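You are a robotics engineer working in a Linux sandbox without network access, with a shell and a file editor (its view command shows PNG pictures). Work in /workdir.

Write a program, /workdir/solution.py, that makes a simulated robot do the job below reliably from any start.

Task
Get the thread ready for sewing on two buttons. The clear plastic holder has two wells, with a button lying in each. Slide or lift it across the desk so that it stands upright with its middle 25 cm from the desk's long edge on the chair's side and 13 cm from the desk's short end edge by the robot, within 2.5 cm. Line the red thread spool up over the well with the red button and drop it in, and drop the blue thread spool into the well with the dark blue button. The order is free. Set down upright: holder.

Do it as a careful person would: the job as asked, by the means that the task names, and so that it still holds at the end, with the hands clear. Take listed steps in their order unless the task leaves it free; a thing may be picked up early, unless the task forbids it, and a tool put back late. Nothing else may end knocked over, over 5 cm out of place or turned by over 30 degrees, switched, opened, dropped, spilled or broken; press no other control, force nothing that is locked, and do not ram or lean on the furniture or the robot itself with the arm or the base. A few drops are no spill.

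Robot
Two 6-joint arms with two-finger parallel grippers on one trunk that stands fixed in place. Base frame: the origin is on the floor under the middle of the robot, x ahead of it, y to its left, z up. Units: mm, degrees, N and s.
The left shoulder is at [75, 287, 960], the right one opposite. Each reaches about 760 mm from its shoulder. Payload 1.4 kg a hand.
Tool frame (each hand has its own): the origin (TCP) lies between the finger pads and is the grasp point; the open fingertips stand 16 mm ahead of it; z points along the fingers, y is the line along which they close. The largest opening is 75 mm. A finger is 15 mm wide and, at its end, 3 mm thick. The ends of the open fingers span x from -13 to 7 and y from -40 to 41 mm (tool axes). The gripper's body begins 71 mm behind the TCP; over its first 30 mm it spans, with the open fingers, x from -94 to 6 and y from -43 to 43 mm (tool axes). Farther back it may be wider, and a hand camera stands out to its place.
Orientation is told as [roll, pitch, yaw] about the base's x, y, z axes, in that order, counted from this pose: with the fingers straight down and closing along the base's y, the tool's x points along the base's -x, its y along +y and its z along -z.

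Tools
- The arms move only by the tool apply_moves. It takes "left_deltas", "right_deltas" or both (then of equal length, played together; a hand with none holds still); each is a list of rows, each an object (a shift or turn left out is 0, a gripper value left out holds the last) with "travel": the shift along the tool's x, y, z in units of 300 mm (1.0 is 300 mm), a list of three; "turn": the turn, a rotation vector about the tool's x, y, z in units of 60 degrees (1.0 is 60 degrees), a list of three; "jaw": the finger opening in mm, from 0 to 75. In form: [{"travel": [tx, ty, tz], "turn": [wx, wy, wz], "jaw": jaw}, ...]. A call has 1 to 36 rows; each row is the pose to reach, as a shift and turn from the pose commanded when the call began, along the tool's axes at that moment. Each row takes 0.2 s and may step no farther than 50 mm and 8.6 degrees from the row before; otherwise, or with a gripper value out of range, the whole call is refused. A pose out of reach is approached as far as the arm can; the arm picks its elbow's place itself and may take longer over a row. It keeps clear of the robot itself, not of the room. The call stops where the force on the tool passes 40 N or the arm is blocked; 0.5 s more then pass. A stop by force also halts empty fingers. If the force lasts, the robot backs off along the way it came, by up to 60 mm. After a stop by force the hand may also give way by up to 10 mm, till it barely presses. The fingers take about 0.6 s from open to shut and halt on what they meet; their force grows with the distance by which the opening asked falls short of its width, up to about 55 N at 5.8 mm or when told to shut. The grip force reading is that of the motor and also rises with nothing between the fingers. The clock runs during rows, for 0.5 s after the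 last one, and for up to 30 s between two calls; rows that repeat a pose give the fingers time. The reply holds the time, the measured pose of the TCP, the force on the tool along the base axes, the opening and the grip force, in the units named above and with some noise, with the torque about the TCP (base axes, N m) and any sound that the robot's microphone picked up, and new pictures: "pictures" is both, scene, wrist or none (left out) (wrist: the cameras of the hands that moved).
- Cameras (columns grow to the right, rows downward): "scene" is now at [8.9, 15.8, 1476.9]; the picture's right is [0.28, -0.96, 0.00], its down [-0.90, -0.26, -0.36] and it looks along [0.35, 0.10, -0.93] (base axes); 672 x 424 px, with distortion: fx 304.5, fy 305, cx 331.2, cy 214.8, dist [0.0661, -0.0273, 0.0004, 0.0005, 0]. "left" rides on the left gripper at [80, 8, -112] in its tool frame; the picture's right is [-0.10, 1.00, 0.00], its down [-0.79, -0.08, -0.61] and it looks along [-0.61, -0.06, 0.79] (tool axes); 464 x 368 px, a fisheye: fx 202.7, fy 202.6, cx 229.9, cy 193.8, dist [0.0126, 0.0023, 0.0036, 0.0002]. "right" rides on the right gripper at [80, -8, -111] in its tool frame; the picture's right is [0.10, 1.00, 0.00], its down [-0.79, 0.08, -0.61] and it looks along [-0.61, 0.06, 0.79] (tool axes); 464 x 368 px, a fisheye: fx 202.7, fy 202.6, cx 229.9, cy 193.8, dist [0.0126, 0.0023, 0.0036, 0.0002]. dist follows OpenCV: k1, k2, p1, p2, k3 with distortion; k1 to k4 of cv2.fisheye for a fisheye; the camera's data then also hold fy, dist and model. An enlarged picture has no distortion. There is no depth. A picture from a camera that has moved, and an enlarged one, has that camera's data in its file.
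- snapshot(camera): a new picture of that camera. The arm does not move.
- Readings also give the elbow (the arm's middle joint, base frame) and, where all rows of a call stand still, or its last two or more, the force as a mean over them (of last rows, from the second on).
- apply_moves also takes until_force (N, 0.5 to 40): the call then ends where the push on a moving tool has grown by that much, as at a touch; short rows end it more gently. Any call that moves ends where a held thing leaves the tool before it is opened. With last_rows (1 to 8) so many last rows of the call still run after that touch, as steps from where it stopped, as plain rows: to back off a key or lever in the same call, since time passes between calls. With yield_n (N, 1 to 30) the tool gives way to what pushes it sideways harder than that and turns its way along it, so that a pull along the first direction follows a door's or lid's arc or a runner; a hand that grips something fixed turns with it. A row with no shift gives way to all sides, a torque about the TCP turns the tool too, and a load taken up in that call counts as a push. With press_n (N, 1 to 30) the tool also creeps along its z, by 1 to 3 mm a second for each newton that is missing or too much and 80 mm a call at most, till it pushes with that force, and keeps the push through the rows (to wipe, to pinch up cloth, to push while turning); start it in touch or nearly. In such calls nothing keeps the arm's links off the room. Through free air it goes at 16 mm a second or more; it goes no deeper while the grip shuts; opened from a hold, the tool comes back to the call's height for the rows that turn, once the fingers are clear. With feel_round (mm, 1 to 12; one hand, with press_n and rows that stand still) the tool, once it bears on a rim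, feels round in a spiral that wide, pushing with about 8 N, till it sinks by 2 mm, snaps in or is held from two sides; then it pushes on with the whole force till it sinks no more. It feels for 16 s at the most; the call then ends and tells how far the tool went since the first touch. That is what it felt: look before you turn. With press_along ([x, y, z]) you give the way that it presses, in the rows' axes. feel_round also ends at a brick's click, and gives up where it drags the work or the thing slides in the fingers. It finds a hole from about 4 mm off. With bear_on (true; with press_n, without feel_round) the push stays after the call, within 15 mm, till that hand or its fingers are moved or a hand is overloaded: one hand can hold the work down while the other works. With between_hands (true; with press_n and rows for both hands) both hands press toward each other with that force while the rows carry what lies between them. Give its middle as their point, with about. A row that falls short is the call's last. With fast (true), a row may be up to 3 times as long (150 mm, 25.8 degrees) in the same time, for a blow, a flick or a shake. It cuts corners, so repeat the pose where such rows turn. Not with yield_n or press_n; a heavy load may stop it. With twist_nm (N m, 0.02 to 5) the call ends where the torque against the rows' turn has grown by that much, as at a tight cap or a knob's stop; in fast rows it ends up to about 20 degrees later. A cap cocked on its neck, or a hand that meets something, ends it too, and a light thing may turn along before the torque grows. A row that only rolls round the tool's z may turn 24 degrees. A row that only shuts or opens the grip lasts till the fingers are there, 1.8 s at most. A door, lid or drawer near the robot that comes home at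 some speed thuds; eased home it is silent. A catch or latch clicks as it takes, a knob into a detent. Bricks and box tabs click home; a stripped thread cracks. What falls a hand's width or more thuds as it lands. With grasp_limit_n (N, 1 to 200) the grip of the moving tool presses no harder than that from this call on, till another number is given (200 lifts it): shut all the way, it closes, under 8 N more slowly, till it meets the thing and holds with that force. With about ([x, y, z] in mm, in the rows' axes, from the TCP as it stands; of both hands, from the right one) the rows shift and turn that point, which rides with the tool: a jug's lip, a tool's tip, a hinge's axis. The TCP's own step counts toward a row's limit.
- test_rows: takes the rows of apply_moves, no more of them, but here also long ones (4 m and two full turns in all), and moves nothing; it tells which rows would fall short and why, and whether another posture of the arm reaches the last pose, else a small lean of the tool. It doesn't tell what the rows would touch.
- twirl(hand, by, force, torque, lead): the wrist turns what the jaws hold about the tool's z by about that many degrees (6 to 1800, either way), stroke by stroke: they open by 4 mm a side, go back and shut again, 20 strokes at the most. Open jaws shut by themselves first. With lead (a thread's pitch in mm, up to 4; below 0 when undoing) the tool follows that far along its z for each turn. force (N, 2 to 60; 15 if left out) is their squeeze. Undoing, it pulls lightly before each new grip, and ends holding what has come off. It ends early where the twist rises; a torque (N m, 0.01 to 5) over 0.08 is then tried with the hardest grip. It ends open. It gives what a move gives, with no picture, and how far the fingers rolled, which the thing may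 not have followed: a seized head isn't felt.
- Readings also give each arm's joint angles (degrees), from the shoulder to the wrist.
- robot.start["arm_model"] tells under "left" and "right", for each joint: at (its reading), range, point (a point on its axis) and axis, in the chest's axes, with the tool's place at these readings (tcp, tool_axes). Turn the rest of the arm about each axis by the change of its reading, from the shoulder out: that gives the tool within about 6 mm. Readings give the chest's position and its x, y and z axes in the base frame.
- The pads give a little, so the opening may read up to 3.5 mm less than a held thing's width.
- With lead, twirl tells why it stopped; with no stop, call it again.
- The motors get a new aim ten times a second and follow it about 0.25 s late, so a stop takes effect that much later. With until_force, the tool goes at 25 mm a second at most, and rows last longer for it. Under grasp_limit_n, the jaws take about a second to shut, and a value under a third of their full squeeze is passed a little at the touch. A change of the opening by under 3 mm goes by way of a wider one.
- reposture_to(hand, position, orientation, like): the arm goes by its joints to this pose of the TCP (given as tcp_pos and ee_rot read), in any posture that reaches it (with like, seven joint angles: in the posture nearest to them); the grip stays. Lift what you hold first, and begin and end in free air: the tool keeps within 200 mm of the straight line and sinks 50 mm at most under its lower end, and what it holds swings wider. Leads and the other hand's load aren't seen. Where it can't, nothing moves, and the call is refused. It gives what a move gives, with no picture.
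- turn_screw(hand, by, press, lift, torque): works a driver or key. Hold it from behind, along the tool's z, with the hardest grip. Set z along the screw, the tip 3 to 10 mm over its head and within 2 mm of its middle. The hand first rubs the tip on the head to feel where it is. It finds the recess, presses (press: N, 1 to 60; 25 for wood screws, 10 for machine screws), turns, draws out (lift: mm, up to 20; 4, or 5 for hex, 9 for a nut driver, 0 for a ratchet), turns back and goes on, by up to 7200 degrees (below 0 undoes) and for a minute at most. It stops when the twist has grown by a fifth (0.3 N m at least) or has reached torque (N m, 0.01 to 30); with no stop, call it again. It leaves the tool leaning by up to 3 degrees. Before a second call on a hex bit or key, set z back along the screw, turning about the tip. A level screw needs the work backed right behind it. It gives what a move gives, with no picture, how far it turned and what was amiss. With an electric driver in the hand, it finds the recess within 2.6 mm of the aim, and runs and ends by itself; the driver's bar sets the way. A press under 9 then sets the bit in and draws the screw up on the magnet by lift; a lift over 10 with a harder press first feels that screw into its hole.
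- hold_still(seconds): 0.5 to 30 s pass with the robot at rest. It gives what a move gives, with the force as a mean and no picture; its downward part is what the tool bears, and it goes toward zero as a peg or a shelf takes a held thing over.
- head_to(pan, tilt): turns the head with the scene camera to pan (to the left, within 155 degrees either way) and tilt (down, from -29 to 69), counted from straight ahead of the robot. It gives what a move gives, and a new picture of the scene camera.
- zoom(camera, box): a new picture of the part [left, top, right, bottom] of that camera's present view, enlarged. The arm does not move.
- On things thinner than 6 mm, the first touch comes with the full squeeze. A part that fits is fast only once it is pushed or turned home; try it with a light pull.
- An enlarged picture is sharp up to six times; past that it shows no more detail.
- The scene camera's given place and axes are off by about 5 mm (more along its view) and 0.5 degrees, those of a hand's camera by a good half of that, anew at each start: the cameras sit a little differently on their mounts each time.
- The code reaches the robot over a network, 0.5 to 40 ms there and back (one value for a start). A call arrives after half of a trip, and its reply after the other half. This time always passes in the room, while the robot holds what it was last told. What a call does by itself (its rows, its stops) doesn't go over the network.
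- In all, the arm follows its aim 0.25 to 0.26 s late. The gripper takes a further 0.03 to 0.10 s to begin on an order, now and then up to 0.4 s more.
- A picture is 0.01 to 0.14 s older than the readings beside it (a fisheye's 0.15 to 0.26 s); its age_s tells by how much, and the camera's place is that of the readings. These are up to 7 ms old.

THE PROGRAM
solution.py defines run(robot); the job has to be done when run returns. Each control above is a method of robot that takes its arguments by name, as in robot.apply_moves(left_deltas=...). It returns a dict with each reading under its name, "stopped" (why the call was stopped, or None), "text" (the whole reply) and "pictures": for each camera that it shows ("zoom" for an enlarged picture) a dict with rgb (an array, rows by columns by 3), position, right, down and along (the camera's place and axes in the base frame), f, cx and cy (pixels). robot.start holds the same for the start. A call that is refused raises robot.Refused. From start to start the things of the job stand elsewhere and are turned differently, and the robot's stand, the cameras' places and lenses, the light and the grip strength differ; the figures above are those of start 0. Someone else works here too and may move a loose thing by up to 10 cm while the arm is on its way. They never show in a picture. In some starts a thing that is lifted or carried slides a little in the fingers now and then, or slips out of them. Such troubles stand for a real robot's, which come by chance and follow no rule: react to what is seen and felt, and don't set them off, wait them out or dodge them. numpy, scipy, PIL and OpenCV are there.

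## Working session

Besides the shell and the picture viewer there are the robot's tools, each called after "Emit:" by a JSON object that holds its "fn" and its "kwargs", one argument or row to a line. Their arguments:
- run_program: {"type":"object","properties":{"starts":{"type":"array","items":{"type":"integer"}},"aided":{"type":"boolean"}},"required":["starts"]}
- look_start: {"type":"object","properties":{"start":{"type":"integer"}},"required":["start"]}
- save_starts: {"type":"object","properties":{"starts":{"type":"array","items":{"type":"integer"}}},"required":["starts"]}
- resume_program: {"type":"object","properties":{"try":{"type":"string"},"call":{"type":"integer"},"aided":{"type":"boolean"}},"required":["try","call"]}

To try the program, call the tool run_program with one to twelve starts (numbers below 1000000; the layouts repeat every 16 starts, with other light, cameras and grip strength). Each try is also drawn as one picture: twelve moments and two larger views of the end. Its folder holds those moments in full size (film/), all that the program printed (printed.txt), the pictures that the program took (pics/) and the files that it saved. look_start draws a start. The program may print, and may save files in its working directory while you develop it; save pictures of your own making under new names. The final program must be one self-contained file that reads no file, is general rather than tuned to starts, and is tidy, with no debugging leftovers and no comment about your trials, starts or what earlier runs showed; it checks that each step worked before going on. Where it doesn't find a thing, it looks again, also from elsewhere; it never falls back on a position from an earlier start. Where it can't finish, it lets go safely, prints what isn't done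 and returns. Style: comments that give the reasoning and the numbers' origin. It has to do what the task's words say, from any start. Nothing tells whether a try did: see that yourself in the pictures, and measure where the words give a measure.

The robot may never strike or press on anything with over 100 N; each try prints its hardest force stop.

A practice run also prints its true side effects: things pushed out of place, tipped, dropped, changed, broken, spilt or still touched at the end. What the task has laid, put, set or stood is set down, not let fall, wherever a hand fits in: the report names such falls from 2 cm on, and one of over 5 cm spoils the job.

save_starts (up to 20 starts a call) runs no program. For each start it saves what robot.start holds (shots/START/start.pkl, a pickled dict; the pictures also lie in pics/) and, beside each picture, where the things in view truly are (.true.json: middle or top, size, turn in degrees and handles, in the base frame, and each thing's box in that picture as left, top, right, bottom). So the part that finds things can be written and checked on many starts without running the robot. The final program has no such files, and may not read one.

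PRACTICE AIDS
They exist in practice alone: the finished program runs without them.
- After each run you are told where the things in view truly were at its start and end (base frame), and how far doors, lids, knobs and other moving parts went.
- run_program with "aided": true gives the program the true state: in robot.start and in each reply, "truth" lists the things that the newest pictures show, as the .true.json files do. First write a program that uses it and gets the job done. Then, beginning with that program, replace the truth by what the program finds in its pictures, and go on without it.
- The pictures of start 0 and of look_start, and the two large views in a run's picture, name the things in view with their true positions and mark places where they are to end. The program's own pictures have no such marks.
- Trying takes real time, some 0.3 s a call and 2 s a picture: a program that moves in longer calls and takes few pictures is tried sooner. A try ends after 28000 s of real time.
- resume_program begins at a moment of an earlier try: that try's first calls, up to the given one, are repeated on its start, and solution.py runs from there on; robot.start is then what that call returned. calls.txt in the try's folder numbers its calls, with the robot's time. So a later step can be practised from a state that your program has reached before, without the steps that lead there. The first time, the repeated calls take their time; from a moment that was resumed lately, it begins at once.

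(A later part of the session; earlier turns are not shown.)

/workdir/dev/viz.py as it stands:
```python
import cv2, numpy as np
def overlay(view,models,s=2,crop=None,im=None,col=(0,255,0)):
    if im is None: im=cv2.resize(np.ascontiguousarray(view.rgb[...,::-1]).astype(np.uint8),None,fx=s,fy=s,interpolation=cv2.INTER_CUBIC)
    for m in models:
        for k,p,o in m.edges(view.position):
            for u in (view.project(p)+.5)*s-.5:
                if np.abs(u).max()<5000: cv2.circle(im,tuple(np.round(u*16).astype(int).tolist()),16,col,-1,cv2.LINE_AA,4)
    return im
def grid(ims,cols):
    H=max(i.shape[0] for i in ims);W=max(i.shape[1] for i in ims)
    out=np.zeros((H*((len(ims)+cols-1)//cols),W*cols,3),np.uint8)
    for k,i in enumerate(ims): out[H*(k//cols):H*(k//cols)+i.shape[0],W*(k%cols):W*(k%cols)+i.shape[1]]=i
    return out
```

```bash
cd /workdir/dev; wc -l p*.py dbg.py; cat p1_base.py p2_view.py p3_things.py
```

```text
   58 p1_base.py
   91 p2_view.py
  186 p3_things.py
  193 p4_fit.py
  340 p5_plan.py
  227 p6_arm.py
  317 p7_job.py
   54 dbg.py
 1466 total
import copy

import cv2
import numpy as np
from scipy import ndimage
from scipy.optimize import least_squares
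from scipy.spatial import cKDTree
from scipy.spatial.transform import Rotation, Slerp

# ---------------------------------------------------------------- sizes (mm)
DESK_Z = 735.0                  # height of the desk top over the floor
GOAL_UV = np.array([250.0, 130.0])   # from the long edge and the end edge, as the task says
WALL_U = 730.0                  # the wall stands behind the desk's 75 cm depth
MACHINE_V = 450.0               # the sewing machine begins 47 cm from the end edge
HOLDER_L, HOLDER_W, HOLDER_H = 118.0, 66.0, 105.0
RIM_Z = DESK_Z + HOLDER_H
WELL_OFFSET = 29.5              # from the holder's middle to a well's middle
WELL_HALF = np.array([26.5, 30.0])   # a well is 53 x 60 inside
BUTTON_R, BUTTON_Z = 10.6, DESK_Z + 6.5   # a 22 x 4 button on the 4 mm floor of a well
SPOOL_R, SPOOL_HALF = 15.0, 28.0     # a spool is 30 x 56 over its flanges
THREAD_R = {"red": 14.3, "blue": 11.9}    # the coloured part, as the cameras show it
THREAD_HALF = 22.6
COLOURS = ("red", "blue")
UP = np.array([0.0, 0.0, 1.0])


# ---------------------------------------------------------------- geometry
def turn(vector):
    """Rotation matrix of a rotation vector in degrees."""
    return Rotation.from_rotvec(np.radians(vector)).as_matrix()


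def turn_of(matrix):
    """Rotation vector, in degrees, of a rotation matrix."""
    return np.degrees(Rotation.from_matrix(matrix).as_rotvec())


def direction(yaw):
    return np.array([np.cos(np.radians(yaw)), np.sin(np.radians(yaw)), 0.0])


def unit(v):
    return v / np.linalg.norm(v, axis=-1, keepdims=True)


def wrap(angle, period=360.0):
    return (angle + period / 2) % period - period / 2


def at_height(xy, z):
    return np.array([xy[0], xy[1], z], float)


def sample(image, uv):
    """Bilinear values of an image at pixel places (..., 2)."""
    flat = np.reshape(uv, (-1, 2))
    values = ndimage.map_coordinates(image, [flat[:, 1], flat[:, 0]], order=1, mode="nearest")
    return values.reshape(np.shape(uv)[:-1])
from p1_base import *
#--8<--
# ---------------------------------------------------------------- pictures
class View:
    """A picture with its camera model."""

    def __init__(self, picture):
        self.rgb = picture["rgb"].astype(np.float32)
        self.size = np.array(self.rgb.shape[1::-1])
        self.position = np.array(picture["position"], float)
        axes = np.array([picture["right"], picture["down"], picture["along"]], float)
        self.axes = Rotation.from_matrix(axes).as_matrix()
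        self.f = np.array([picture["f"], picture.get("fy", picture["f"])], float)
        self.centre = np.array([picture["cx"], picture["cy"]], float)
        self.dist = picture.get("dist")
        self.fisheye = picture.get("model") == "fisheye"
        self.hidden = np.zeros(self.rgb.shape[:2], np.float32)      # 1 where the own hand is in the way
        self._balance()

    def _bend(self, xy):
        k1, k2, p1, p2, k3 = self.dist
        x, y = xy[..., 0], xy[..., 1]
        r2 = np.minimum(x * x + y * y, 2.5)     # the polynomial only holds inside the picture
        k = 1 + k1 * r2 + k2 * r2 ** 2 + k3 * r2 ** 3
        return np.stack([x * k + 2 * p1 * x * y + p2 * (r2 + 2 * x * x),
                         y * k + p1 * (r2 + 2 * y * y) + 2 * p2 * x * y], -1)

    def _fisheye_gain(self, angle):
        return 1 + sum(k * angle ** (2 * i + 2) for i, k in enumerate(self.dist))

    def project(self, points):
        c = (np.asarray(points, float) - self.position) @ self.axes.T
        if self.fisheye:
            r = np.maximum(np.hypot(c[..., 0], c[..., 1]), 1e-9)
            angle = np.arctan2(r, c[..., 2])
            xy = c[..., :2] * (angle * self._fisheye_gain(angle) / r)[..., None]
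        else:
            xy = c[..., :2] / np.maximum(c[..., 2:], 1e-3)
            if self.dist is not None:
                xy = self._bend(xy)
        return xy * self.f + self.centre

    def rays(self, uv):
        seen = (np.asarray(uv, float) - self.centre) / self.f
        if self.fisheye:
            angle = r = np.maximum(np.linalg.norm(seen, axis=-1, keepdims=True), 1e-9)
            for _ in range(6):
                angle = r / self._fisheye_gain(angle)
            return np.concatenate([seen * np.sin(angle) / r, np.cos(angle)], -1) @ self.axes
        xy = seen
        if self.dist is not None:
            for _ in range(8):
                xy = xy + seen - self._bend(xy)
        return unit(np.concatenate([xy, np.ones_like(xy[..., :1])], -1)) @ self.axes

    def on_level(self, uv, z):
        """Where the pixels' rays meet the level z."""
        d = self.rays(uv)
        return self.position + d * (z - self.position[2]) / np.minimum(d[..., 2:], -1e-3)

    def inside(self, uv, margin=2.0):
        ok = np.all((uv >= margin) & (uv <= self.size - 1 - margin), -1)
        if self.fisheye:    # the lens's image circle ends at the picture's sides
            ok &= np.linalg.norm(uv - self.centre, axis=-1) < self.size[0] / 2 - 8 - margin
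        return ok

    def px_per_mm(self, point):
        side = unit(np.cross(point - self.position, self.axes[1]))
        return float(np.linalg.norm(self.project(point + side) - self.project(point)))

    def shifted(self, rotation, shift):
        """The same picture with its camera moved by x -> rotation x + shift."""
        other = copy.copy(self)
        other.position = rotation @ self.position + shift
        other.axes = self.axes @ rotation.T
        return other

    def _balance(self):
        """Divide out the light: the white desk fills the bright, unclipped part of every view."""
        pixels = self.rgb[::3, ::3].reshape(-1, 3)
        unclipped = pixels[pixels.max(1) < 250]
        pixels = unclipped if len(unclipped) > 0.2 * len(pixels) else pixels
        grey = pixels.mean(1)
        white = np.median(pixels[grey >= np.percentile(grey, 65)], 0)
        self.tone = self.rgb / np.maximum(white, 1.0)
        r, g, b = np.moveaxis(cv2.GaussianBlur(self.tone, (0, 0), 0.6), -1, 0)
        self.grey = (r + g + b) / 3
        # The excess of a colour is zero on anything grey, in light or in shadow, and mixes
        # linearly at an outline; its share of the brightness tells the colour itself.
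        self.excess = {"red": r - np.maximum(g, b), "blue": b - np.maximum(r, g)}
        self.purity = {"red": self.excess["red"] / (r + 0.08), "blue": self.excess["blue"] / (b + 0.08)}
from p2_view import *
#--8<--
# ---------------------------------------------------------------- models of the things
# Each model gives its edges as a camera sees them: (kind, points, points a little farther out).
class Desk:
    """u runs from the long edge toward the wall, v from the end edge toward the machine."""

    def __init__(self, corner, yaw):
        self.corner, self.yaw = at_height(corner, DESK_Z), yaw
        self.axes = np.array([direction(yaw), direction(yaw + 90)])

    def moved(self, step):
        return Desk(self.corner[:2] + step[:2], self.yaw + step[2])

    def uv(self, points):
        return (np.asarray(points) - self.corner) @ self.axes.T

    def point(self, uv):
        return self.corner + np.asarray(uv) @ self.axes

    def in_work_area(self, points, margin=0.0):
        uv = self.uv(points)
        return np.all((uv > -margin) & (uv < [WALL_U + margin, MACHINE_V + margin]), -1)

    def edges(self, eye):
        long_edge = self.point([(0, v) for v in np.linspace(15, 430, 30)])
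        end_edge = self.point([(u, 0) for u in np.linspace(15, 680, 45)])
        return [("desk", long_edge, long_edge - self.axes[0]), ("desk", end_edge, end_edge - self.axes[1])]


class Button:
    def __init__(self, colour, centre):
        self.colour, self.centre = colour, at_height(centre, BUTTON_Z)

    def moved(self, step):
        return Button(self.colour, self.centre[:2] + step[:2])

    def edges(self, eye):
        out = np.array([direction(a) for a in range(0, 360, 18)])
        # The side that faces the camera shows its lower edge, the far side its upper one.
        ring = self.centre + BUTTON_R * out - np.outer(out @ unit(eye - self.centre), 1.5 * UP)
        return [(self.colour, ring, ring + out)]


class Spool:
    def __init__(self, colour, centre, axis):
        self.colour, self.centre, self.axis = colour, np.array(centre, float), unit(np.array(axis, float))

    @property
    def standing(self):
        return abs(self.axis[2]) > 0.7

    @property
    def yaw(self):
        return np.degrees(np.arctan2(self.axis[1], self.axis[0]))

    def moved(self, step):
        return Spool(self.colour, self.centre + [step[0], step[1], 0], turn(step[2] * UP) @ self.axis)

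    def edges(self, eye):
        """The outline of the thread, less what the nearer flange hides."""
        r, sight = THREAD_R[self.colour], eye - self.centre
        along = sight @ self.axis
        off = max(np.linalg.norm(sight - along * self.axis), r + 1)
        front = (sight - along * self.axis) / off
        side = np.cross(self.axis, front)
        angle = np.arccos(r / off) * np.array([-1, -0.6, -0.4, -0.2, 0, 0.2, 0.4, 0.6, 1])
        out = np.outer(np.cos(angle), front) + np.outer(np.sin(angle), side)
        under_flange = np.sqrt(SPOOL_R ** 2 - (r * np.sin(angle)) ** 2) - r * np.cos(angle)
        ends = [sign * np.maximum(THREAD_HALF - under_flange * max(sign * along - THREAD_HALF, 0) / (off - r), 0)
                for sign in (-1, 1)]
        found = []
        for sign, end in zip((-1, 1), ends):
            arc = (self.centre + r * out + np.outer(end, self.axis))[1:-1]
            found.append((self.colour, arc, arc + sign * self.axis))
        for i in (0, -1):
            line = self.centre + r * out[i] + np.outer(np.linspace(ends[0][i] + 4, ends[1][i] - 4, 9), self.axis)
            found.append((self.colour, line, line + out[i]))
        return found

    def hull(self):
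        """Points on the two flanges' rims."""
        a = unit(np.cross(self.axis, [1, 0, 0] if self.standing else UP))
        ring = np.array([turn(self.axis * k) @ a for k in range(0, 360, 30)]) * SPOOL_R
        return np.vstack([self.centre + ring + s * SPOOL_HALF * self.axis for s in (-1, 1)])

    def gap(self, points):
        """Distance of points from the spool's body."""
        d = points - self.centre
        along = d @ self.axis
        radial = np.linalg.norm(d - along[..., None] * self.axis, axis=-1)
        return box_gap(np.stack([np.abs(along) - SPOOL_HALF, radial - SPOOL_R], -1))


class Holder:
    """Its own x runs along the two wells; the origin is the middle of its foot."""
    CORNERS = np.array([(-1, -1), (1, -1), (1, 1), (-1, 1)])
    RIM_HALF = np.array([57.8, 32.0])     # the middle of the rim's top face
    FOOT_HALF = np.array([58.2, 32.2])    # the outline of the walls, whose corners are rounded

    def __init__(self, centre, yaw):
        self.centre, self.yaw = at_height(centre, DESK_Z), yaw
        self.axes = np.array([direction(yaw), direction(yaw + 90), UP])

    def moved(self, step):
        return Holder(self.centre[:2] + step[:2], self.yaw + step[2])

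    def local(self, points):
        return (np.asarray(points) - self.centre) @ self.axes.T

    def point(self, local):
        return self.centre + np.asarray(local, float) @ self.axes

    def corners(self):
        foot = np.c_[self.CORNERS * self.FOOT_HALF, np.zeros(4)]
        rim = np.c_[self.CORNERS * self.RIM_HALF, np.full(4, HOLDER_H)]
        return self.point(foot), self.point(rim)

    def edges(self, eye):
        """The rim shows as a thin line; the rest of the outline as a slight step in tint."""
        foot, rim = self.corners()
        normals = [-self.axes[1], self.axes[0], self.axes[1], -self.axes[0]]
        facing = [(eye - rim[i]) @ normals[i] > 0 for i in range(4)]
        t = np.linspace(0.08, 0.92, 12)[:, None]
        found = []
        for i in range(4):
            j = (i + 1) % 4
            line = rim[i] + t * (rim[j] - rim[i])
            found.append(("rim", line, line + across(line, eye, rim[j] - rim[i])))
            ends = [(foot[i], foot[j])] if facing[i] else []
            ends += [(foot[j], rim[j])] if facing[i] != facing[j] else []
            for a, b in ends:
                line = a + t * (b - a)
                out = across(line, eye, b - a)
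                out *= np.sign(out[0] @ (a - self.point([0, 0, HOLDER_H / 2])))
                found.append(("tint", line, line + out))
        return found

    def gap(self, points):
        """Distance of points from the holder taken as a solid box."""
        half = np.array([HOLDER_L, HOLDER_W, HOLDER_H]) / 2
        return box_gap(np.abs(self.local(points) - [0, 0, half[2]]) - half)


class Fingers:
    """The two fingers' outline as their own camera sees it, in the tool frame.

    The tables hold x, the distance out from the pad, and z, read off the hand cameras' pictures."""
    INNER = np.array([(6, 0, 16), (-4.3, 0, 16), (-18.1, 0, 0), (-30.6, 0, -20), (-44.8, 0, -40)])
    OUTER = np.array([(6, 2.8, 16), (6, 4.7, 6), (6, 6.1, -4), (6, 11.2, -20), (6, 20, -40)])

    def __init__(self, opening):
        self.opening = opening

    def line(self, table, side):
        return (np.asarray(table, float) + [0, self.opening / 2, 0]) * [1, side, 1]

    def edges(self, eye):
        found, t = [], np.linspace(0.15, 0.85, 4)[:, None]
        for side in (-1, 1):
            for table, outward in ((self.INNER, -side), (self.OUTER, side)):
                corners = self.line(table, side)
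                for a, b in zip(corners, corners[1:]):
                    found.append(("finger", a + t * (b - a), a + t * (b - a) + [0, outward, 0]))
            tip = self.line(np.linspace(self.INNER[0], self.OUTER[0], 4), side)
            found.append(("finger", tip, tip + UP))
        return found

    def cover(self, view):
        """The part of the picture that the fingers and the gripper's body hide."""
        mask = np.zeros(view.rgb.shape[:2], np.uint8)
        shapes = [self.line([*self.OUTER[::-1], *self.INNER, (-70, 0, -70), (6, 28, -62)], side)
                  for side in (-1, 1)]
        shapes.append([(6, y, -55) for y in range(-70, 71, 20)] + [(6, 70, -170), (6, -70, -170)])
        for shape in shapes:
            cv2.fillPoly(mask, [np.round(view.project(shape)).astype(np.int32)], 1)
        return cv2.dilate(mask, np.ones((5, 5), np.uint8)).astype(np.float32)


def across(points, eye, tangent):
    return unit(np.cross(points - eye, tangent))


def box_gap(excess):
    """Signed distance from a box, given by how far each coordinate lies beyond its half size."""
    return np.linalg.norm(np.maximum(excess, 0), axis=-1) + np.minimum(excess.max(-1), 0)
```

```bash
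cd /workdir/dev; cat p4_fit.py p5_plan.py
```

```text
from p3_things import *
#--8<--
# ---------------------------------------------------------------- fitting models to edges
def edge_response(view, kind, uv, normal):
    """How much the picture looks like an edge of this kind at uv; 1 is a just usable edge."""
    def at(image, offset):
        return sample(image, uv + offset * normal)

    if kind in COLOURS:     # the colour ends
        return (at(view.excess[kind], -1.0) - at(view.excess[kind], 1.0)) / 0.03
    if kind == "desk":      # white ends; the wooden edge band and the floor hold little blue
        inner, outer = at(view.tone[..., 2], -1.0), at(view.tone[..., 2], 1.0)
        return (inner - outer) / 0.07 * (at(view.tone[..., 2], -3.0) > 0.5) * (at(view.grey, 3.0) > 0.17)
    if kind == "finger":    # black ends
        return (at(view.grey, 1.0) - at(view.grey, -1.0)) / 0.08 * (at(view.grey, -1.5) < 0.55)
    here = at(view.grey, 0.0) + 0.05
    if kind == "rim":       # darker or lighter than both its sides
        return np.abs(at(view.grey, -2.0) + at(view.grey, 2.0) - 2 * at(view.grey, 0.0)) / here / 0.03
    return (at(view.grey, 1.2) - at(view.grey, -1.2)) / here / 0.012    # the plastic darkens the desk


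def project_edge(view, points, outside):
    """Pixel places and outward normals of an edge."""
    uv = view.project(points)
    tangent = unit(np.gradient(uv, axis=0) + 1e-9)
    normal = tangent[:, ::-1] * [1, -1]
    flip = np.where(np.sum(normal * (view.project(outside) - uv), -1) < 0, -1, 1)
    return uv, normal * flip[:, None]


def find_edge(view, kind, points, outside, reach):
    """Search along the normals; gives the places found, the normals and which ones are usable."""
    uv, normal = project_edge(view, points, outside)
    offsets = np.arange(-reach, reach + 0.25, 0.5)
    response = edge_response(view, kind, uv[:, None] + offsets[:, None] * normal[:, None], normal[:, None])
    if kind in ("rim", "tint"):     # faint and straight: neighbours along the line back each other
        response = ndimage.uniform_filter1d(np.minimum(response, 8), 3, axis=0, mode="nearest")
    best = np.argmax(response * (1 - 0.4 * (offsets / reach) ** 2), 1).clip(1, len(offsets) - 2)
    a, b, c = (response[np.arange(len(uv)), best + k] for k in (-1, 0, 1))
    peak = offsets[best] + 0.5 * np.clip((a - c) / np.minimum(2 * (a - 2 * b + c), -1e-9), -1, 1)
    place = uv + peak[:, None] * normal
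    visible = view.inside(uv, 3) & (sample(view.hidden, uv) < 0.1) & (sample(view.hidden, place) < 0.1)
    return place, normal, visible, visible & (b > 1) & (np.abs(peak) < reach - 0.4)


def fit_edges(build, start, sigma, reaches):
    """Find the numbers x for which build(x), a list of (view, model), lies on the pictures' edges.

    x is held near zero by sigma. Returns x, its standard deviations, and for each pair
    the share of its visible edge points that agree, with the number of those points."""
    x, sigma = np.array(start, float), np.array(sigma, float)
    for reach in reaches:
        pairs = build(x)
        eyes = [view.position for view, _ in pairs]
        found = [[find_edge(view, *edge, reach) for edge in model.edges(eye)]
                 for (view, model), eye in zip(pairs, eyes)]
        place, normal, visible, usable = (np.concatenate([e[k] for f in found for e in f]) for k in range(4))
        owner = np.concatenate([np.full(len(e[0]), i) for i, f in enumerate(found) for e in f])

        def misses(y):
            uv = []
            for (view, model), eye, f in zip(build(y), eyes, found):
                edges = model.edges(view.position if isinstance(model, Spool) else eye)
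                if len(edges) != len(f):
                    return None
                uv.append(view.project(np.concatenate([e[1] for e in edges])))
            return np.sum((np.concatenate(uv) - place) * normal, -1)

        miss = misses(x)
        steps = [misses(x + 0.02 * e) for e in np.eye(len(x))]
        slope = np.array([np.zeros(len(miss)) if s is None else (s - miss) / 0.02 for s in steps]).T
        step = np.zeros(len(x))
        for _ in range(8):
            # Errors along one edge go together, so a point counts as 1.5 px though it is finer.
            weight = usable / 1.5 ** 2 / (1 + ((miss + slope @ step) / max(0.7, reach / 4)) ** 2)
            information = slope.T @ (weight[:, None] * slope) + np.diag(sigma ** -2)
            step = -np.linalg.solve(information, slope.T @ (weight * miss) + x / sigma ** 2)
        x = x + step
    agree = usable & (np.abs(miss + slope @ step) < 1.5)
    support = [(agree[owner == i].sum() / max(visible[owner == i].sum(), 1), int(agree[owner == i].sum()))
               for i in range(len(pairs))]
    return x, np.sqrt(np.diag(np.linalg.inv(information))), support


def refine(view, model, reaches):
    """Fit one thing's place and turn on the desk; gives it and the share of its edges that agree."""
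    x, _, support = fit_edges(lambda y: [(view, model.moved(y))], np.zeros(3), [30, 30, 30], reaches)
    return model.moved(x), support[0][0] * min(1, support[0][1] / 12)


# ---------------------------------------------------------------- finding things
def find_desk(view):
    """The corner nearest the robot from which two square, white-on-dark edges run off."""
    step, best = 4.0, (0.0, None)
    grid = np.arange(-500, 1100, step)
    log_white = np.log(view.tone[..., 2] + 0.1)
    for yaw in np.arange(-80, -9, 2.0):
        frame = Desk((0, 0), yaw)
        uv = view.project(frame.point(np.stack(np.meshgrid(grid, grid, indexing="ij"), -1)))
        top = np.where(view.inside(uv), sample(log_white, uv), np.nan)
        rises = []
        for axis, length in ((0, 430), (1, 650)):
            inner, outer = np.roll(top, -2, axis), np.roll(top, 2, axis)
            rise = np.nan_to_num(np.clip(inner - outer, 0, 0.5) * (inner > np.log(0.7)))
            n = int(length / step)
            rises.append(ndimage.uniform_filter1d(rise, n, 1 - axis, mode="constant", origin=-(n // 2)))
        score = rises[0] * rises[1] * (np.hypot(*np.meshgrid(grid, grid)) < 450)
        i, j = np.unravel_index(np.argmax(score), score.shape)
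        if score[i, j] > best[0]:
            best = (score[i, j], Desk(frame.point((grid[i], grid[j])), yaw))
    if best[1] is None:
        return None
    desk, support = refine(view, best[1], (8, 5, 3, 3))
    return desk if support > 0.5 else None


class Blob:
    """A patch of one colour."""

    def __init__(self, view, colour, mask):
        rows, cols = np.nonzero(mask)
        self.view, self.colour = view, colour
        self.pixels = np.c_[cols, rows].astype(float)
        self.uv = self.pixels.mean(0)
        self.purity = float(np.median(view.purity[colour][mask]))
        self.grey = float(np.median(view.grey[mask]))

    def place(self, z):
        return self.view.on_level(self.uv, z)

    def area(self, point):
        """Its size in square mm, were it at that point."""
        return len(self.pixels) / self.view.px_per_mm(point) ** 2


def find_blobs(view, colour):
    """Patches of the thread's or the button's colour.

    Thread has a purity of 0.5 to 0.7, the red button 0.35 to 0.6 and the dark blue one 0.15 to
    0.35 through the plastic. Wood stays under 0.3, and the hoop's pale blue cloth is bright."""
    if colour == "red":
        seed = (view.purity["red"] > 0.33) & (view.excess["red"] > 0.12)
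    else:
        seed = (view.purity["blue"] > 0.13) & (view.excess["blue"] > 0.05) & (view.grey < 0.75)
    labels, _ = ndimage.label(seed)
    blobs = []
    for i, box in enumerate(ndimage.find_objects(labels), 1):
        values = view.excess[colour][box][labels[box] == i]
        if len(values) >= 5:
            mask = (labels == i) & (view.excess[colour] > 0.4 * np.percentile(values, 85))
            blobs.append(Blob(view, colour, mask))
    return blobs


def fit_spool(blob):
    """The spool, lying or standing on the desk, that explains a patch best, and how well."""
    view = blob.view
    centre = blob.place(DESK_Z + SPOOL_R + 5)
    reach = max(3.0, 6 * view.px_per_mm(centre))
    guesses = [Spool(blob.colour, at_height(centre, DESK_Z + SPOOL_R), direction(a)) for a in range(0, 180, 30)]
    guesses.append(Spool(blob.colour, blob.place(DESK_Z + SPOOL_HALF), UP))
    fits = [refine(view, guess, (reach, reach, max(2.5, reach / 2), 2.5)) for guess in guesses]
    return max(fits, key=lambda fit: fit[1])


def fit_button(blob):
    view = blob.view
    guess = Button(blob.colour, blob.place(BUTTON_Z))
    return refine(view, guess, (max(2.5, 4 * view.px_per_mm(guess.centre)), 2.5))


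def holder_score(view, holder, shifts):
    """How well the holder's edges show in the picture, for many shifts of it at once."""
    total = []
    for kind, points, outside in holder.edges(view.position):
        _, normal = project_edge(view, points, outside)
        uv = view.project(points[::2] + shifts[:, None])
        response = np.max([edge_response(view, kind, uv + k * normal[::2], normal[::2]) for k in (-1, 0, 1)], 0)
        total.append((np.clip(response, 0, 3) * view.inside(uv)).mean(1))
    return np.mean(total, 0)


def search_holder(view, guesses):
    """Search for the holder's outline round each guess (middle, yaw, mm to either side)."""
    step = 2.5 / view.px_per_mm(at_height(guesses[0][0], RIM_Z))
    peaks = []
    for centre, yaw, spread in guesses:
        offsets = np.arange(-spread, spread + step, step)
        shifts = np.stack(np.meshgrid(offsets, offsets, [0.0]), -1).reshape(-1, 3)
        score = holder_score(view, Holder(centre, yaw), shifts)
        peaks.append((score.max(), Holder(centre + shifts[score.argmax()], yaw)))
    peaks.sort(key=lambda peak: -peak[0])
    return max((refine(view, holder, (5, 4, 3, 3)) for _, holder in peaks[:4]), key=lambda fit: fit[1])
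from p4_fit import *
#--8<--
# ---------------------------------------------------------------- the arm's geometry
TOOL_DOWN = np.diag([-1.0, 1.0, -1.0])      # fingers straight down, closing along y
JOINTS = [0, 1, 3, 4, 5, 6]                 # the third entry of the readings is no joint


def hand_axes(heading, tilt=0.0, roll=0.0):
    """The hand's axes. The camera looks toward the heading; a positive tilt points the fingers
    that way too and lowers the camera; roll leans the hand about the heading."""
    angles = np.stack(np.broadcast_arrays(-np.asarray(tilt, float), roll, heading), -1)
    return Rotation.from_euler("yxz", angles, degrees=True).as_matrix() @ TOOL_DOWN


def spin(axis, radians):
    """Rotation matrices about one axis."""
    return Rotation.from_rotvec(np.outer(np.nan_to_num(radians), axis)).as_matrix()


def apply(matrices, vectors):
    return np.einsum("...ij,...j->...i", matrices, vectors)


def angle_about(axis, a, b):
    return np.arctan2(np.cross(a, b) @ axis, np.sum(a * b, -1) - (a @ axis) * (b @ axis))


class Kinematics:
    """A turning base, three parallel joints and two wrist joints whose axes meet."""

    def __init__(self, start, side):
        model = start["arm_model"][side]
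        chest, origin = np.array(start["chest axes"]).T, np.array(start["chest position"])
        self.at, self.range = np.array(model["at"])[JOINTS], np.array(model["range"])[JOINTS]
        self.points = np.array(model["point"])[JOINTS] @ chest.T + origin
        self.axes = unit(np.array(model["axis"])[JOINTS] @ chest.T)
        self.tcp = chest @ model["tcp"] + origin
        self.tool = Rotation.from_matrix(chest @ np.array(model["tool_axes"]).T).as_matrix()
        self.wrist = self.points[5] + self.axes[5] * ((self.points[4] - self.points[5]) @ self.axes[5])

    def forward(self, q):
        """TCP places, tool axes and joint places for rows of joint angles."""
        rotation, shift, joints = np.eye(3), np.zeros((len(q), 3)), []
        for i in range(6):
            joints.append(apply(rotation, self.points[i]) + shift)
            step = spin(self.axes[i], np.radians(q[:, i] - self.at[i]))
            shift = shift + apply(rotation, self.points[i] - apply(step, self.points[i]))
            rotation = rotation @ step
        return apply(rotation, self.tcp) + shift, rotation @ self.tool, np.stack(joints, 1)

    def inverse(self, places, axes):
        """Joint angles with the elbow up, and the slack: the smaller of the degrees left to a
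        joint's limit and half the mm left to full stretch. It is negative out of reach."""
        base, shoulder, elbow, fourth = self.points[:4]
        up, n, fifth, sixth = self.axes[[0, 1, 4, 5]]
        total = axes @ self.tool.T
        wrist = places + apply(total, self.wrist - self.tcp)
        t1 = angle_about(up, self.wrist - base, wrist - base)
        wrist, total = apply(spin(up, -t1), wrist - base) + base, spin(up, -t1) @ total
        last = apply(total, sixth)
        pitch = angle_about(n, fifth, np.cross(n, last) * np.sign(np.cross(n, sixth) @ fifth))
        rest = spin(n, -pitch) @ total
        t5 = angle_about(fifth, sixth, apply(rest, sixth))
        t6 = angle_about(sixth, fifth, apply(spin(fifth, -t5) @ rest, fifth))
        span = wrist + apply(spin(n, pitch), fourth - self.wrist) - shoulder
        upper, fore, length = elbow - shoulder, fourth - elbow, np.linalg.norm(span, axis=-1)
        a, b = np.linalg.norm(upper), np.linalg.norm(fore)
        bend = np.arccos(np.clip((length ** 2 - a * a - b * b) / (2 * a * b), -1, 1))
        t3 = bend - angle_about(n, upper, fore)
        t2 = angle_about(n, upper + apply(spin(n, t3), fore), span)
        middle = self.range.mean(1)
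        q = middle + wrap(self.at + np.degrees(np.stack([t1, t2, t3, pitch - t2 - t3, t5, t6], -1)) - middle)
        to_limit = np.minimum(q - self.range[:, 0], self.range[:, 1] - q).min(1)
        return q, np.minimum(to_limit, (a + b - length) / 2)


def finger_points(opening):
    """Points along the edges of both fingers, in the tool frame; the first eight are the tips."""
    rows = [(16, -4.5, 3), (8, -12, 4.5), (0, -18, 5.5), (-10, -25, 8), (-20, -31, 11), (-32, -39, 16), (-46, -55, 21)]
    return np.array([(x, side * (opening / 2 + out), z) for z, back, thick in rows
                     for side in (-1, 1) for x in (6.5, back) for out in (0, thick)], float)


# The rest of the hand as balls (x, y, z, radius): gripper body, motor, camera stalk, camera, wrist.
HAND_BALLS = np.array(
    [(x, y, z, 6) for x in (-88, -60, -30, 0) for y in (-46, -22, 0, 22, 46) for z in (-68, -95)]
    + [(-44, 0, -115, 36), (-44, 0, -166, 46), (20, 0, -127, 10), (50, 0, -125, 10), (86, 0, -120, 24)], float)


def placed(places, axes, points):
    """Tool-frame points in the base frame, for rows of poses."""
    return places[:, None] + np.einsum("nij,kj->nki", axes, points)


class World:
    """What is known of the desk and the things on it."""

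    def __init__(self, desk):
        self.desk = desk
        self.holder = None
        self.buttons = {}       # colour -> Button
        self.well_side = {}     # colour -> -1 or 1 along the holder's x
        self.spools = {}        # colour -> Spool, for those on the desk
        self.loaded = {}        # colour -> Blob, for those seen in the holder
        self.clutter = np.zeros((0, 3))     # points on low things: bobbins, hoop, cord

    def well(self, colour):
        """The middle of a well's mouth."""
        return self.holder.point([self.well_side[colour] * WELL_OFFSET, 0, HOLDER_H])

    def goal(self):
        return self.desk.point(GOAL_UV)

    def room_gap(self, points):
        """Distance from the sewing machine (its top is at 1040), the wall and the robot's own deck."""
        u, v = np.moveaxis(self.desk.uv(points), -1, 0)
        machine = box_gap(np.stack([np.abs(u - 200) - 170, MACHINE_V + 10 - v, points[..., 2] - 1040], -1))
        deck = box_gap(np.abs(points - [40, 0, 885]) - [120, 410, 25])
        return np.minimum(np.minimum(machine, deck), WALL_U + 10 - u)

    def gap(self, points, but=()):
        """Distance of points from everything above the desk top but the things named."""
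        gaps = [self.room_gap(points)]
        gaps += [thing.gap(points) for thing in [self.holder, *self.spools.values()]
                 if thing is not None and thing not in but]
        low = points[..., 2] < DESK_Z + 30
        if len(self.clutter) and low.any():     # the tallest of these, a bobbin, is 12 mm high
            flat = np.full(low.shape, np.inf)
            flat[low] = np.hypot(cKDTree(self.clutter[:, :2]).query(points[low][:, :2])[0],
                                 np.maximum(points[low][:, 2] - DESK_Z - 12, 0))
            gaps.append(flat)
        return np.min(gaps, 0)

    def body_gap(self, places, axes, joints, but=()):
        """Least distance of the hand (without fingers), wrist and forearm from desk and things."""
        forearm = [joints[:, 3] + t * (joints[:, 2] - joints[:, 3]) for t in (0, 0.25, 0.5, 0.75)]
        centres = np.concatenate([placed(places, axes, HAND_BALLS[:, :3]), np.stack([joints[:, 4], *forearm], 1)], 1)
        radii = np.r_[HAND_BALLS[:, 3], 38, 45, 40, 40, 40]
        return (np.minimum(self.gap(centres, but), centres[..., 2] - DESK_Z) - radii).min(1)


# ---------------------------------------------------------------- choosing grasps
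def shortfall(value, wanted, scale):
    return (np.maximum(wanted - value, 0) / scale) ** 2


def choices(*options):
    return [g.ravel().astype(float) for g in np.meshgrid(*options, indexing="ij")]


def pose_cost(arm, world, places, axes, opening, finger_but=()):
    """Joint angles and a cost for nearness to limits and things; infinite where it doesn't fit."""
    q, slack = arm.solve(places, axes)
    cost = np.full(len(q), np.inf)
    ok = slack > 3
    if ok.any():
        body = world.body_gap(places[ok], axes[ok], arm.kinematics.forward(q[ok])[2])
        finger = world.gap(placed(places[ok], axes[ok], finger_points(opening)), finger_but).min(1)
        cost[ok] = np.where((body > 6) & (finger > 2), shortfall(slack[ok], 16, 5) + shortfall(body, 18, 6)
                            + shortfall(finger, 8, 3), np.inf)
    return q, cost


def travel_cost(q, q_from):
    return np.sum(((q - q_from) / [150, 150, 150, 150, 150, 200]) ** 2, -1)


class Grasp:
    def __init__(self, arm, cost, place, axes, back, opening):
        self.arm, self.cost, self.place, self.axes, self.opening = arm, cost, place, axes, opening
        self.back = back    # the way along which the hand comes and leaves, as a unit vector from the place


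PINCH_OPENING = 34.0    # each finger then goes down about the middle of its well's free width
PINCH_DEPTH = 36.0      # fingertips under the rim; the divider's top is 6 mm under it


def plan_pinch(arm, world, goal):
    """Pinch the divider from above, over the holder's middle, so that it hangs level. Where
    that is out of reach, pinch a long wall. The same hold must also reach the goal."""
    holder = world.holder
    quarter, tilt, well, wall = choices((0, 1, 2, 3), range(0, 56, 5), (-1, 1), (-1, 1))
    on_divider = quarter % 2 == 1
    heading = holder.yaw + 90 * quarter
    axes = hand_axes(heading, tilt)
    forward = np.array([direction(h) for h in heading])
    # Centre the fingers' shadow on the desk, as far as they go in, in the well.
    profile = np.vstack([np.linspace(a, b, 30) for a, b in zip(finger_points(0)[0:48], finger_points(0)[8:56])])
    points = placed(np.zeros((len(axes), 3)), axes, profile)
    depth = np.where(on_divider, PINCH_DEPTH, PINCH_DEPTH - 6) - np.maximum(tilt - 35, 0) * 0.4
    lowest = points[..., 2].min(1)
    ahead = np.where(points[..., 2] < (lowest + depth + 3)[:, None], np.sum(points * forward[:, None], -1), np.nan)
    first, last = np.nanmin(ahead, 1), np.nanmax(ahead, 1)
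    spot = np.where(on_divider[:, None], 0, np.c_[well * WELL_OFFSET, wall * (HOLDER_W / 2 - 1.5), 0 * well])
    places = holder.point(spot) - forward * ((first + last) / 2)[:, None] + np.outer(HOLDER_H - depth - lowest, UP)
    room = np.where(on_divider, WELL_HALF[1], WELL_HALF[0]) - (last - first) / 2
    q, cost = pose_cost(arm, world, places, axes, PINCH_OPENING, [holder])
    cost += shortfall(room, 12, 3) + 8 * ~on_divider + ((tilt - 20) / 25) ** 2 + travel_cost(q, arm.joints())
    for shift in (55 * UP, goal - holder.centre, goal - holder.centre + 45 * UP):
        slack = arm.solve(places + shift, axes)[1]
        cost += np.where(slack > 2, shortfall(slack, 10, 5), np.inf)
    i = np.argmin(cost)
    return Grasp(arm, cost[i], places[i], axes[i], UP, PINCH_OPENING)


SPOOL_OPENING = 48.0    # 9 mm to spare at either side of a spool
DROP_OPENING = 44.0
TIP_CLEARANCE = 2.5     # fingertips over the desk when they close on a lying spool


def plan_release(arm, world, colour, centre, down, q_from):
    """The best pose in which a held spool (its centre and its end that is to go first, in the
    tool frame) stands over its well with that end in the mouth and the fingers above the rim."""
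    heading, lean = choices(range(0, 360, 10), (0, 7, 14, 21, 28))
    upright = np.degrees(np.arctan2(down[0], down[2]))     # the tilt at which that end points down
    axes = hand_axes(heading, upright - np.sign(upright) * np.minimum(lean, abs(upright)))
    places = release_places(world, colour, axes, centre, down)
    q, cost = pose_cost(arm, world, places, axes, DROP_OPENING)
    slack = arm.solve(places + 45 * UP, axes)[1]
    cost += np.where(slack > 2, shortfall(slack, 10, 5), np.inf) + (lean / 9) ** 2 + travel_cost(q, q_from)
    i = np.argmin(cost)
    return Grasp(arm, cost[i], places[i], axes[i], UP, DROP_OPENING)


def release_places(world, colour, axes, centre, down):
    # A leaning spool is aimed by a point in its lower half, so that the whole of it falls clear.
    places = world.well(colour) - apply(axes, centre + 10 * down)
    points = placed(np.zeros_like(places), axes, finger_points(DROP_OPENING))
    places[:, 2] = RIM_Z + 6 - points[..., 2].min(1)
    return places


def lying_grasps(spool, heading, tilt, roll, opening, offset):
    """TCP places and axes for a lying spool, as low as the fingertips allow."""
    axes = hand_axes(heading, tilt, roll)
    back = unit(UP - axes[:, :, 1] * axes[:, 2:, 1])       # up, within the plane of the pads
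    places = spool.centre + np.array([direction(h) for h in heading]) * offset[:, None]
    lowest = placed(places, axes, finger_points(opening))[..., 2].min(1)
    raised = (DESK_Z + TIP_CLEARANCE - lowest) / back[:, 2]
    places = places + back * raised[:, None]
    # How far the fingertips reach past the spool's axis, that is past its widest place.
    wrap_round = -np.sum((placed(places, axes, finger_points(0)[:8]) - spool.centre) * back[:, None], -1).min(1)
    return places, axes, back, wrap_round


def plan_spool_grasp(arm, world, colour):
    """Grasp across the spool with the hand tilted along it, so that tilting the hand the other
    way stands the spool on end: 30 mm then go through a mouth of 53 x 60 with room to spare."""
    spool = world.spools[colour]
    if spool.standing:
        heading, tilt = choices(range(0, 360, 15), (20, 30, 40, 50))
        axes = hand_axes(heading, tilt)
        places = spool.centre + 16 * UP + 4 * axes[:, :, 0]
        back, down = np.tile(UP, (len(axes), 1)), -axes[:, 2]
        own_cost = ((tilt - 30) / 20) ** 2
    else:
        flip, skew, tilt, roll = choices((0, 180), (0, -8, 8, -16, 16), (-32, -24, -14, 14, 24, 32, 40),
                                         range(-20, 21, 4))
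        # The hand takes hold toward the end that will be on top, so that the other one sticks out.
        places, axes, back, wrap_round = lying_grasps(spool, spool.yaw + flip + skew, tilt, roll, SPOOL_OPENING,
                                                      np.where(tilt < 0, 4.0, -12.0))
        down = np.sign(tilt)[:, None] * np.c_[-np.cos(np.radians(tilt)), 0 * tilt, np.sin(np.radians(tilt))]
        own_cost = (np.where(wrap_round > 4, shortfall(wrap_round, 12, 3), np.inf) + (skew / 9) ** 2
                    + np.where(tilt < 0, ((tilt + 32) / 14) ** 2, 3 + ((tilt - 40) / 12) ** 2))
    q, cost = pose_cost(arm, world, places, axes, SPOOL_OPENING, [spool])
    cost += own_cost + travel_cost(q, arm.joints())
    fits = np.isfinite(cost)
    cost[fits] += pose_cost(arm, world, (places + 40 * back)[fits], axes[fits], SPOOL_OPENING, [spool])[1] / 3
    best, tried = Grasp(arm, np.inf, None, None, None, None), {}
    for i in np.argsort(cost)[:np.isfinite(cost).sum()]:
        if cost[i] < best.cost and tried.get(tilt[i], 0) < 2:
            tried[tilt[i]] = tried.get(tilt[i], 0) + 1
            centre = axes[i].T @ (spool.centre - places[i]) * [1, 0, 1]
            total = cost[i] + plan_release(arm, world, colour, centre, down[i], q[i]).cost
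            if total < best.cost:
                best = Grasp(arm, total, places[i], axes[i], back[i], SPOOL_OPENING)
    return best


def plan_fetch_grasp(arm, world, colour):
    """Any hold on a lying spool, across it or by its ends, that will do to put it elsewhere."""
    spool, best = world.spools[colour], Grasp(arm, np.inf, None, None, None, None)
    for quarters, opening in (((0, 180), SPOOL_OPENING), ((90, 270), 75.0)):
        quarter, skew, tilt, roll = choices(quarters, (0, -8, 8), range(-30, 51, 10), range(-12, 13, 4))
        places, axes, back, wrap_round = lying_grasps(spool, spool.yaw + quarter + skew, tilt, roll, opening,
                                                      -np.interp(tilt, (-30, 20, 50), (5, 3, 6)))
        q, cost = pose_cost(arm, world, places, axes, opening, [spool])
        cost += np.where((wrap_round > 4) & (arm.solve(places + 40 * back, axes)[1] > 2),
                         shortfall(wrap_round, 12, 3), np.inf)
        cost += (skew / 6) ** 2 + ((tilt - 15) / 25) ** 2 + travel_cost(q, arm.joints())
        i = np.argmin(cost)
        if cost[i] < best.cost:
            best = Grasp(arm, cost[i], places[i], axes[i], back[i], opening)
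    return best


def plan_fetch_spot(grasp, arms, world, colour):
    """The nearest free place and turn for a spool from which it is easily taken to its well.
    Gives the pose in which the fetching hand sets it down there, or None."""
    spool = world.spools[colour]
    u, v, swing = choices(range(110, 451, 35), range(110, 351, 35), range(-90, 91, 30))
    spots = world.desk.point(np.c_[u, v]) + SPOOL_R * UP
    swings = spin(UP, np.radians(swing))
    places, axes = spots + apply(swings, grasp.place - spool.centre), swings @ grasp.axes
    trial = copy.copy(world)
    trial.spools = {c: s for c, s in world.spools.items() if c != colour}
    free = np.minimum(trial.gap(spots), np.linalg.norm(spots - world.goal(), axis=1) - 40) > 62
    cost = pose_cost(grasp.arm, trial, places, axes, grasp.opening)[1]
    cost += np.where(free, np.linalg.norm(spots - spool.centre, axis=1) / 40 + np.abs(swing) / 30, np.inf)
    best = (np.inf, None)
    for i in np.argsort(cost)[:min(60, np.isfinite(cost).sum())]:
        if cost[i] < best[0]:
            trial.spools[colour] = Spool(colour, spots[i], swings[i] @ spool.axis)
            total = cost[i] + 1.5 * min(plan_spool_grasp(arm, trial, colour).cost for arm in arms)
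            if total < best[0]:
                best = (total, Grasp(grasp.arm, total, places[i], axes[i], swings[i] @ grasp.back, grasp.opening))
    return best[1]


def plan_holder_path(world, goal):
    """Corners of a way across the desk that keeps the holder's foot clear of the other things,
    or None if there is none."""
    holder = world.holder
    things = np.vstack([world.clutter, *[spool.hull() for spool in world.spools.values()]])
    things = np.vstack([holder.local(things)[:, :2], [1e4, 1e4]])

    def gaps(a, b):
        shifts = holder.local(np.linspace(a, b, int(np.linalg.norm(b - a) / 8) + 2))[:, None, :2]
        return box_gap(np.abs(things - shifts) - [HOLDER_L / 2, HOLDER_W / 2]).min(1)

    least = min(gaps(holder.centre, holder.centre)[0], gaps(goal, goal)[0], 12) - 1.5
    best = (np.inf, None)
    for via in [goal, *world.desk.point(np.c_[tuple(choices(range(100, 620, 30), range(60, 340, 30)))])]:
        length = np.linalg.norm(via - holder.centre) + np.linalg.norm(goal - via) + 30 * (via is not goal)
        if length < best[0]:
            gap = np.r_[gaps(holder.centre, via), gaps(via, goal)]
            cost = length + 2 * np.maximum(28 - gap, 0).sum()
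            if gap.min() > least and cost < best[0]:
                best = (cost, [goal] if via is goal else [via, goal])
    return best[1]
```

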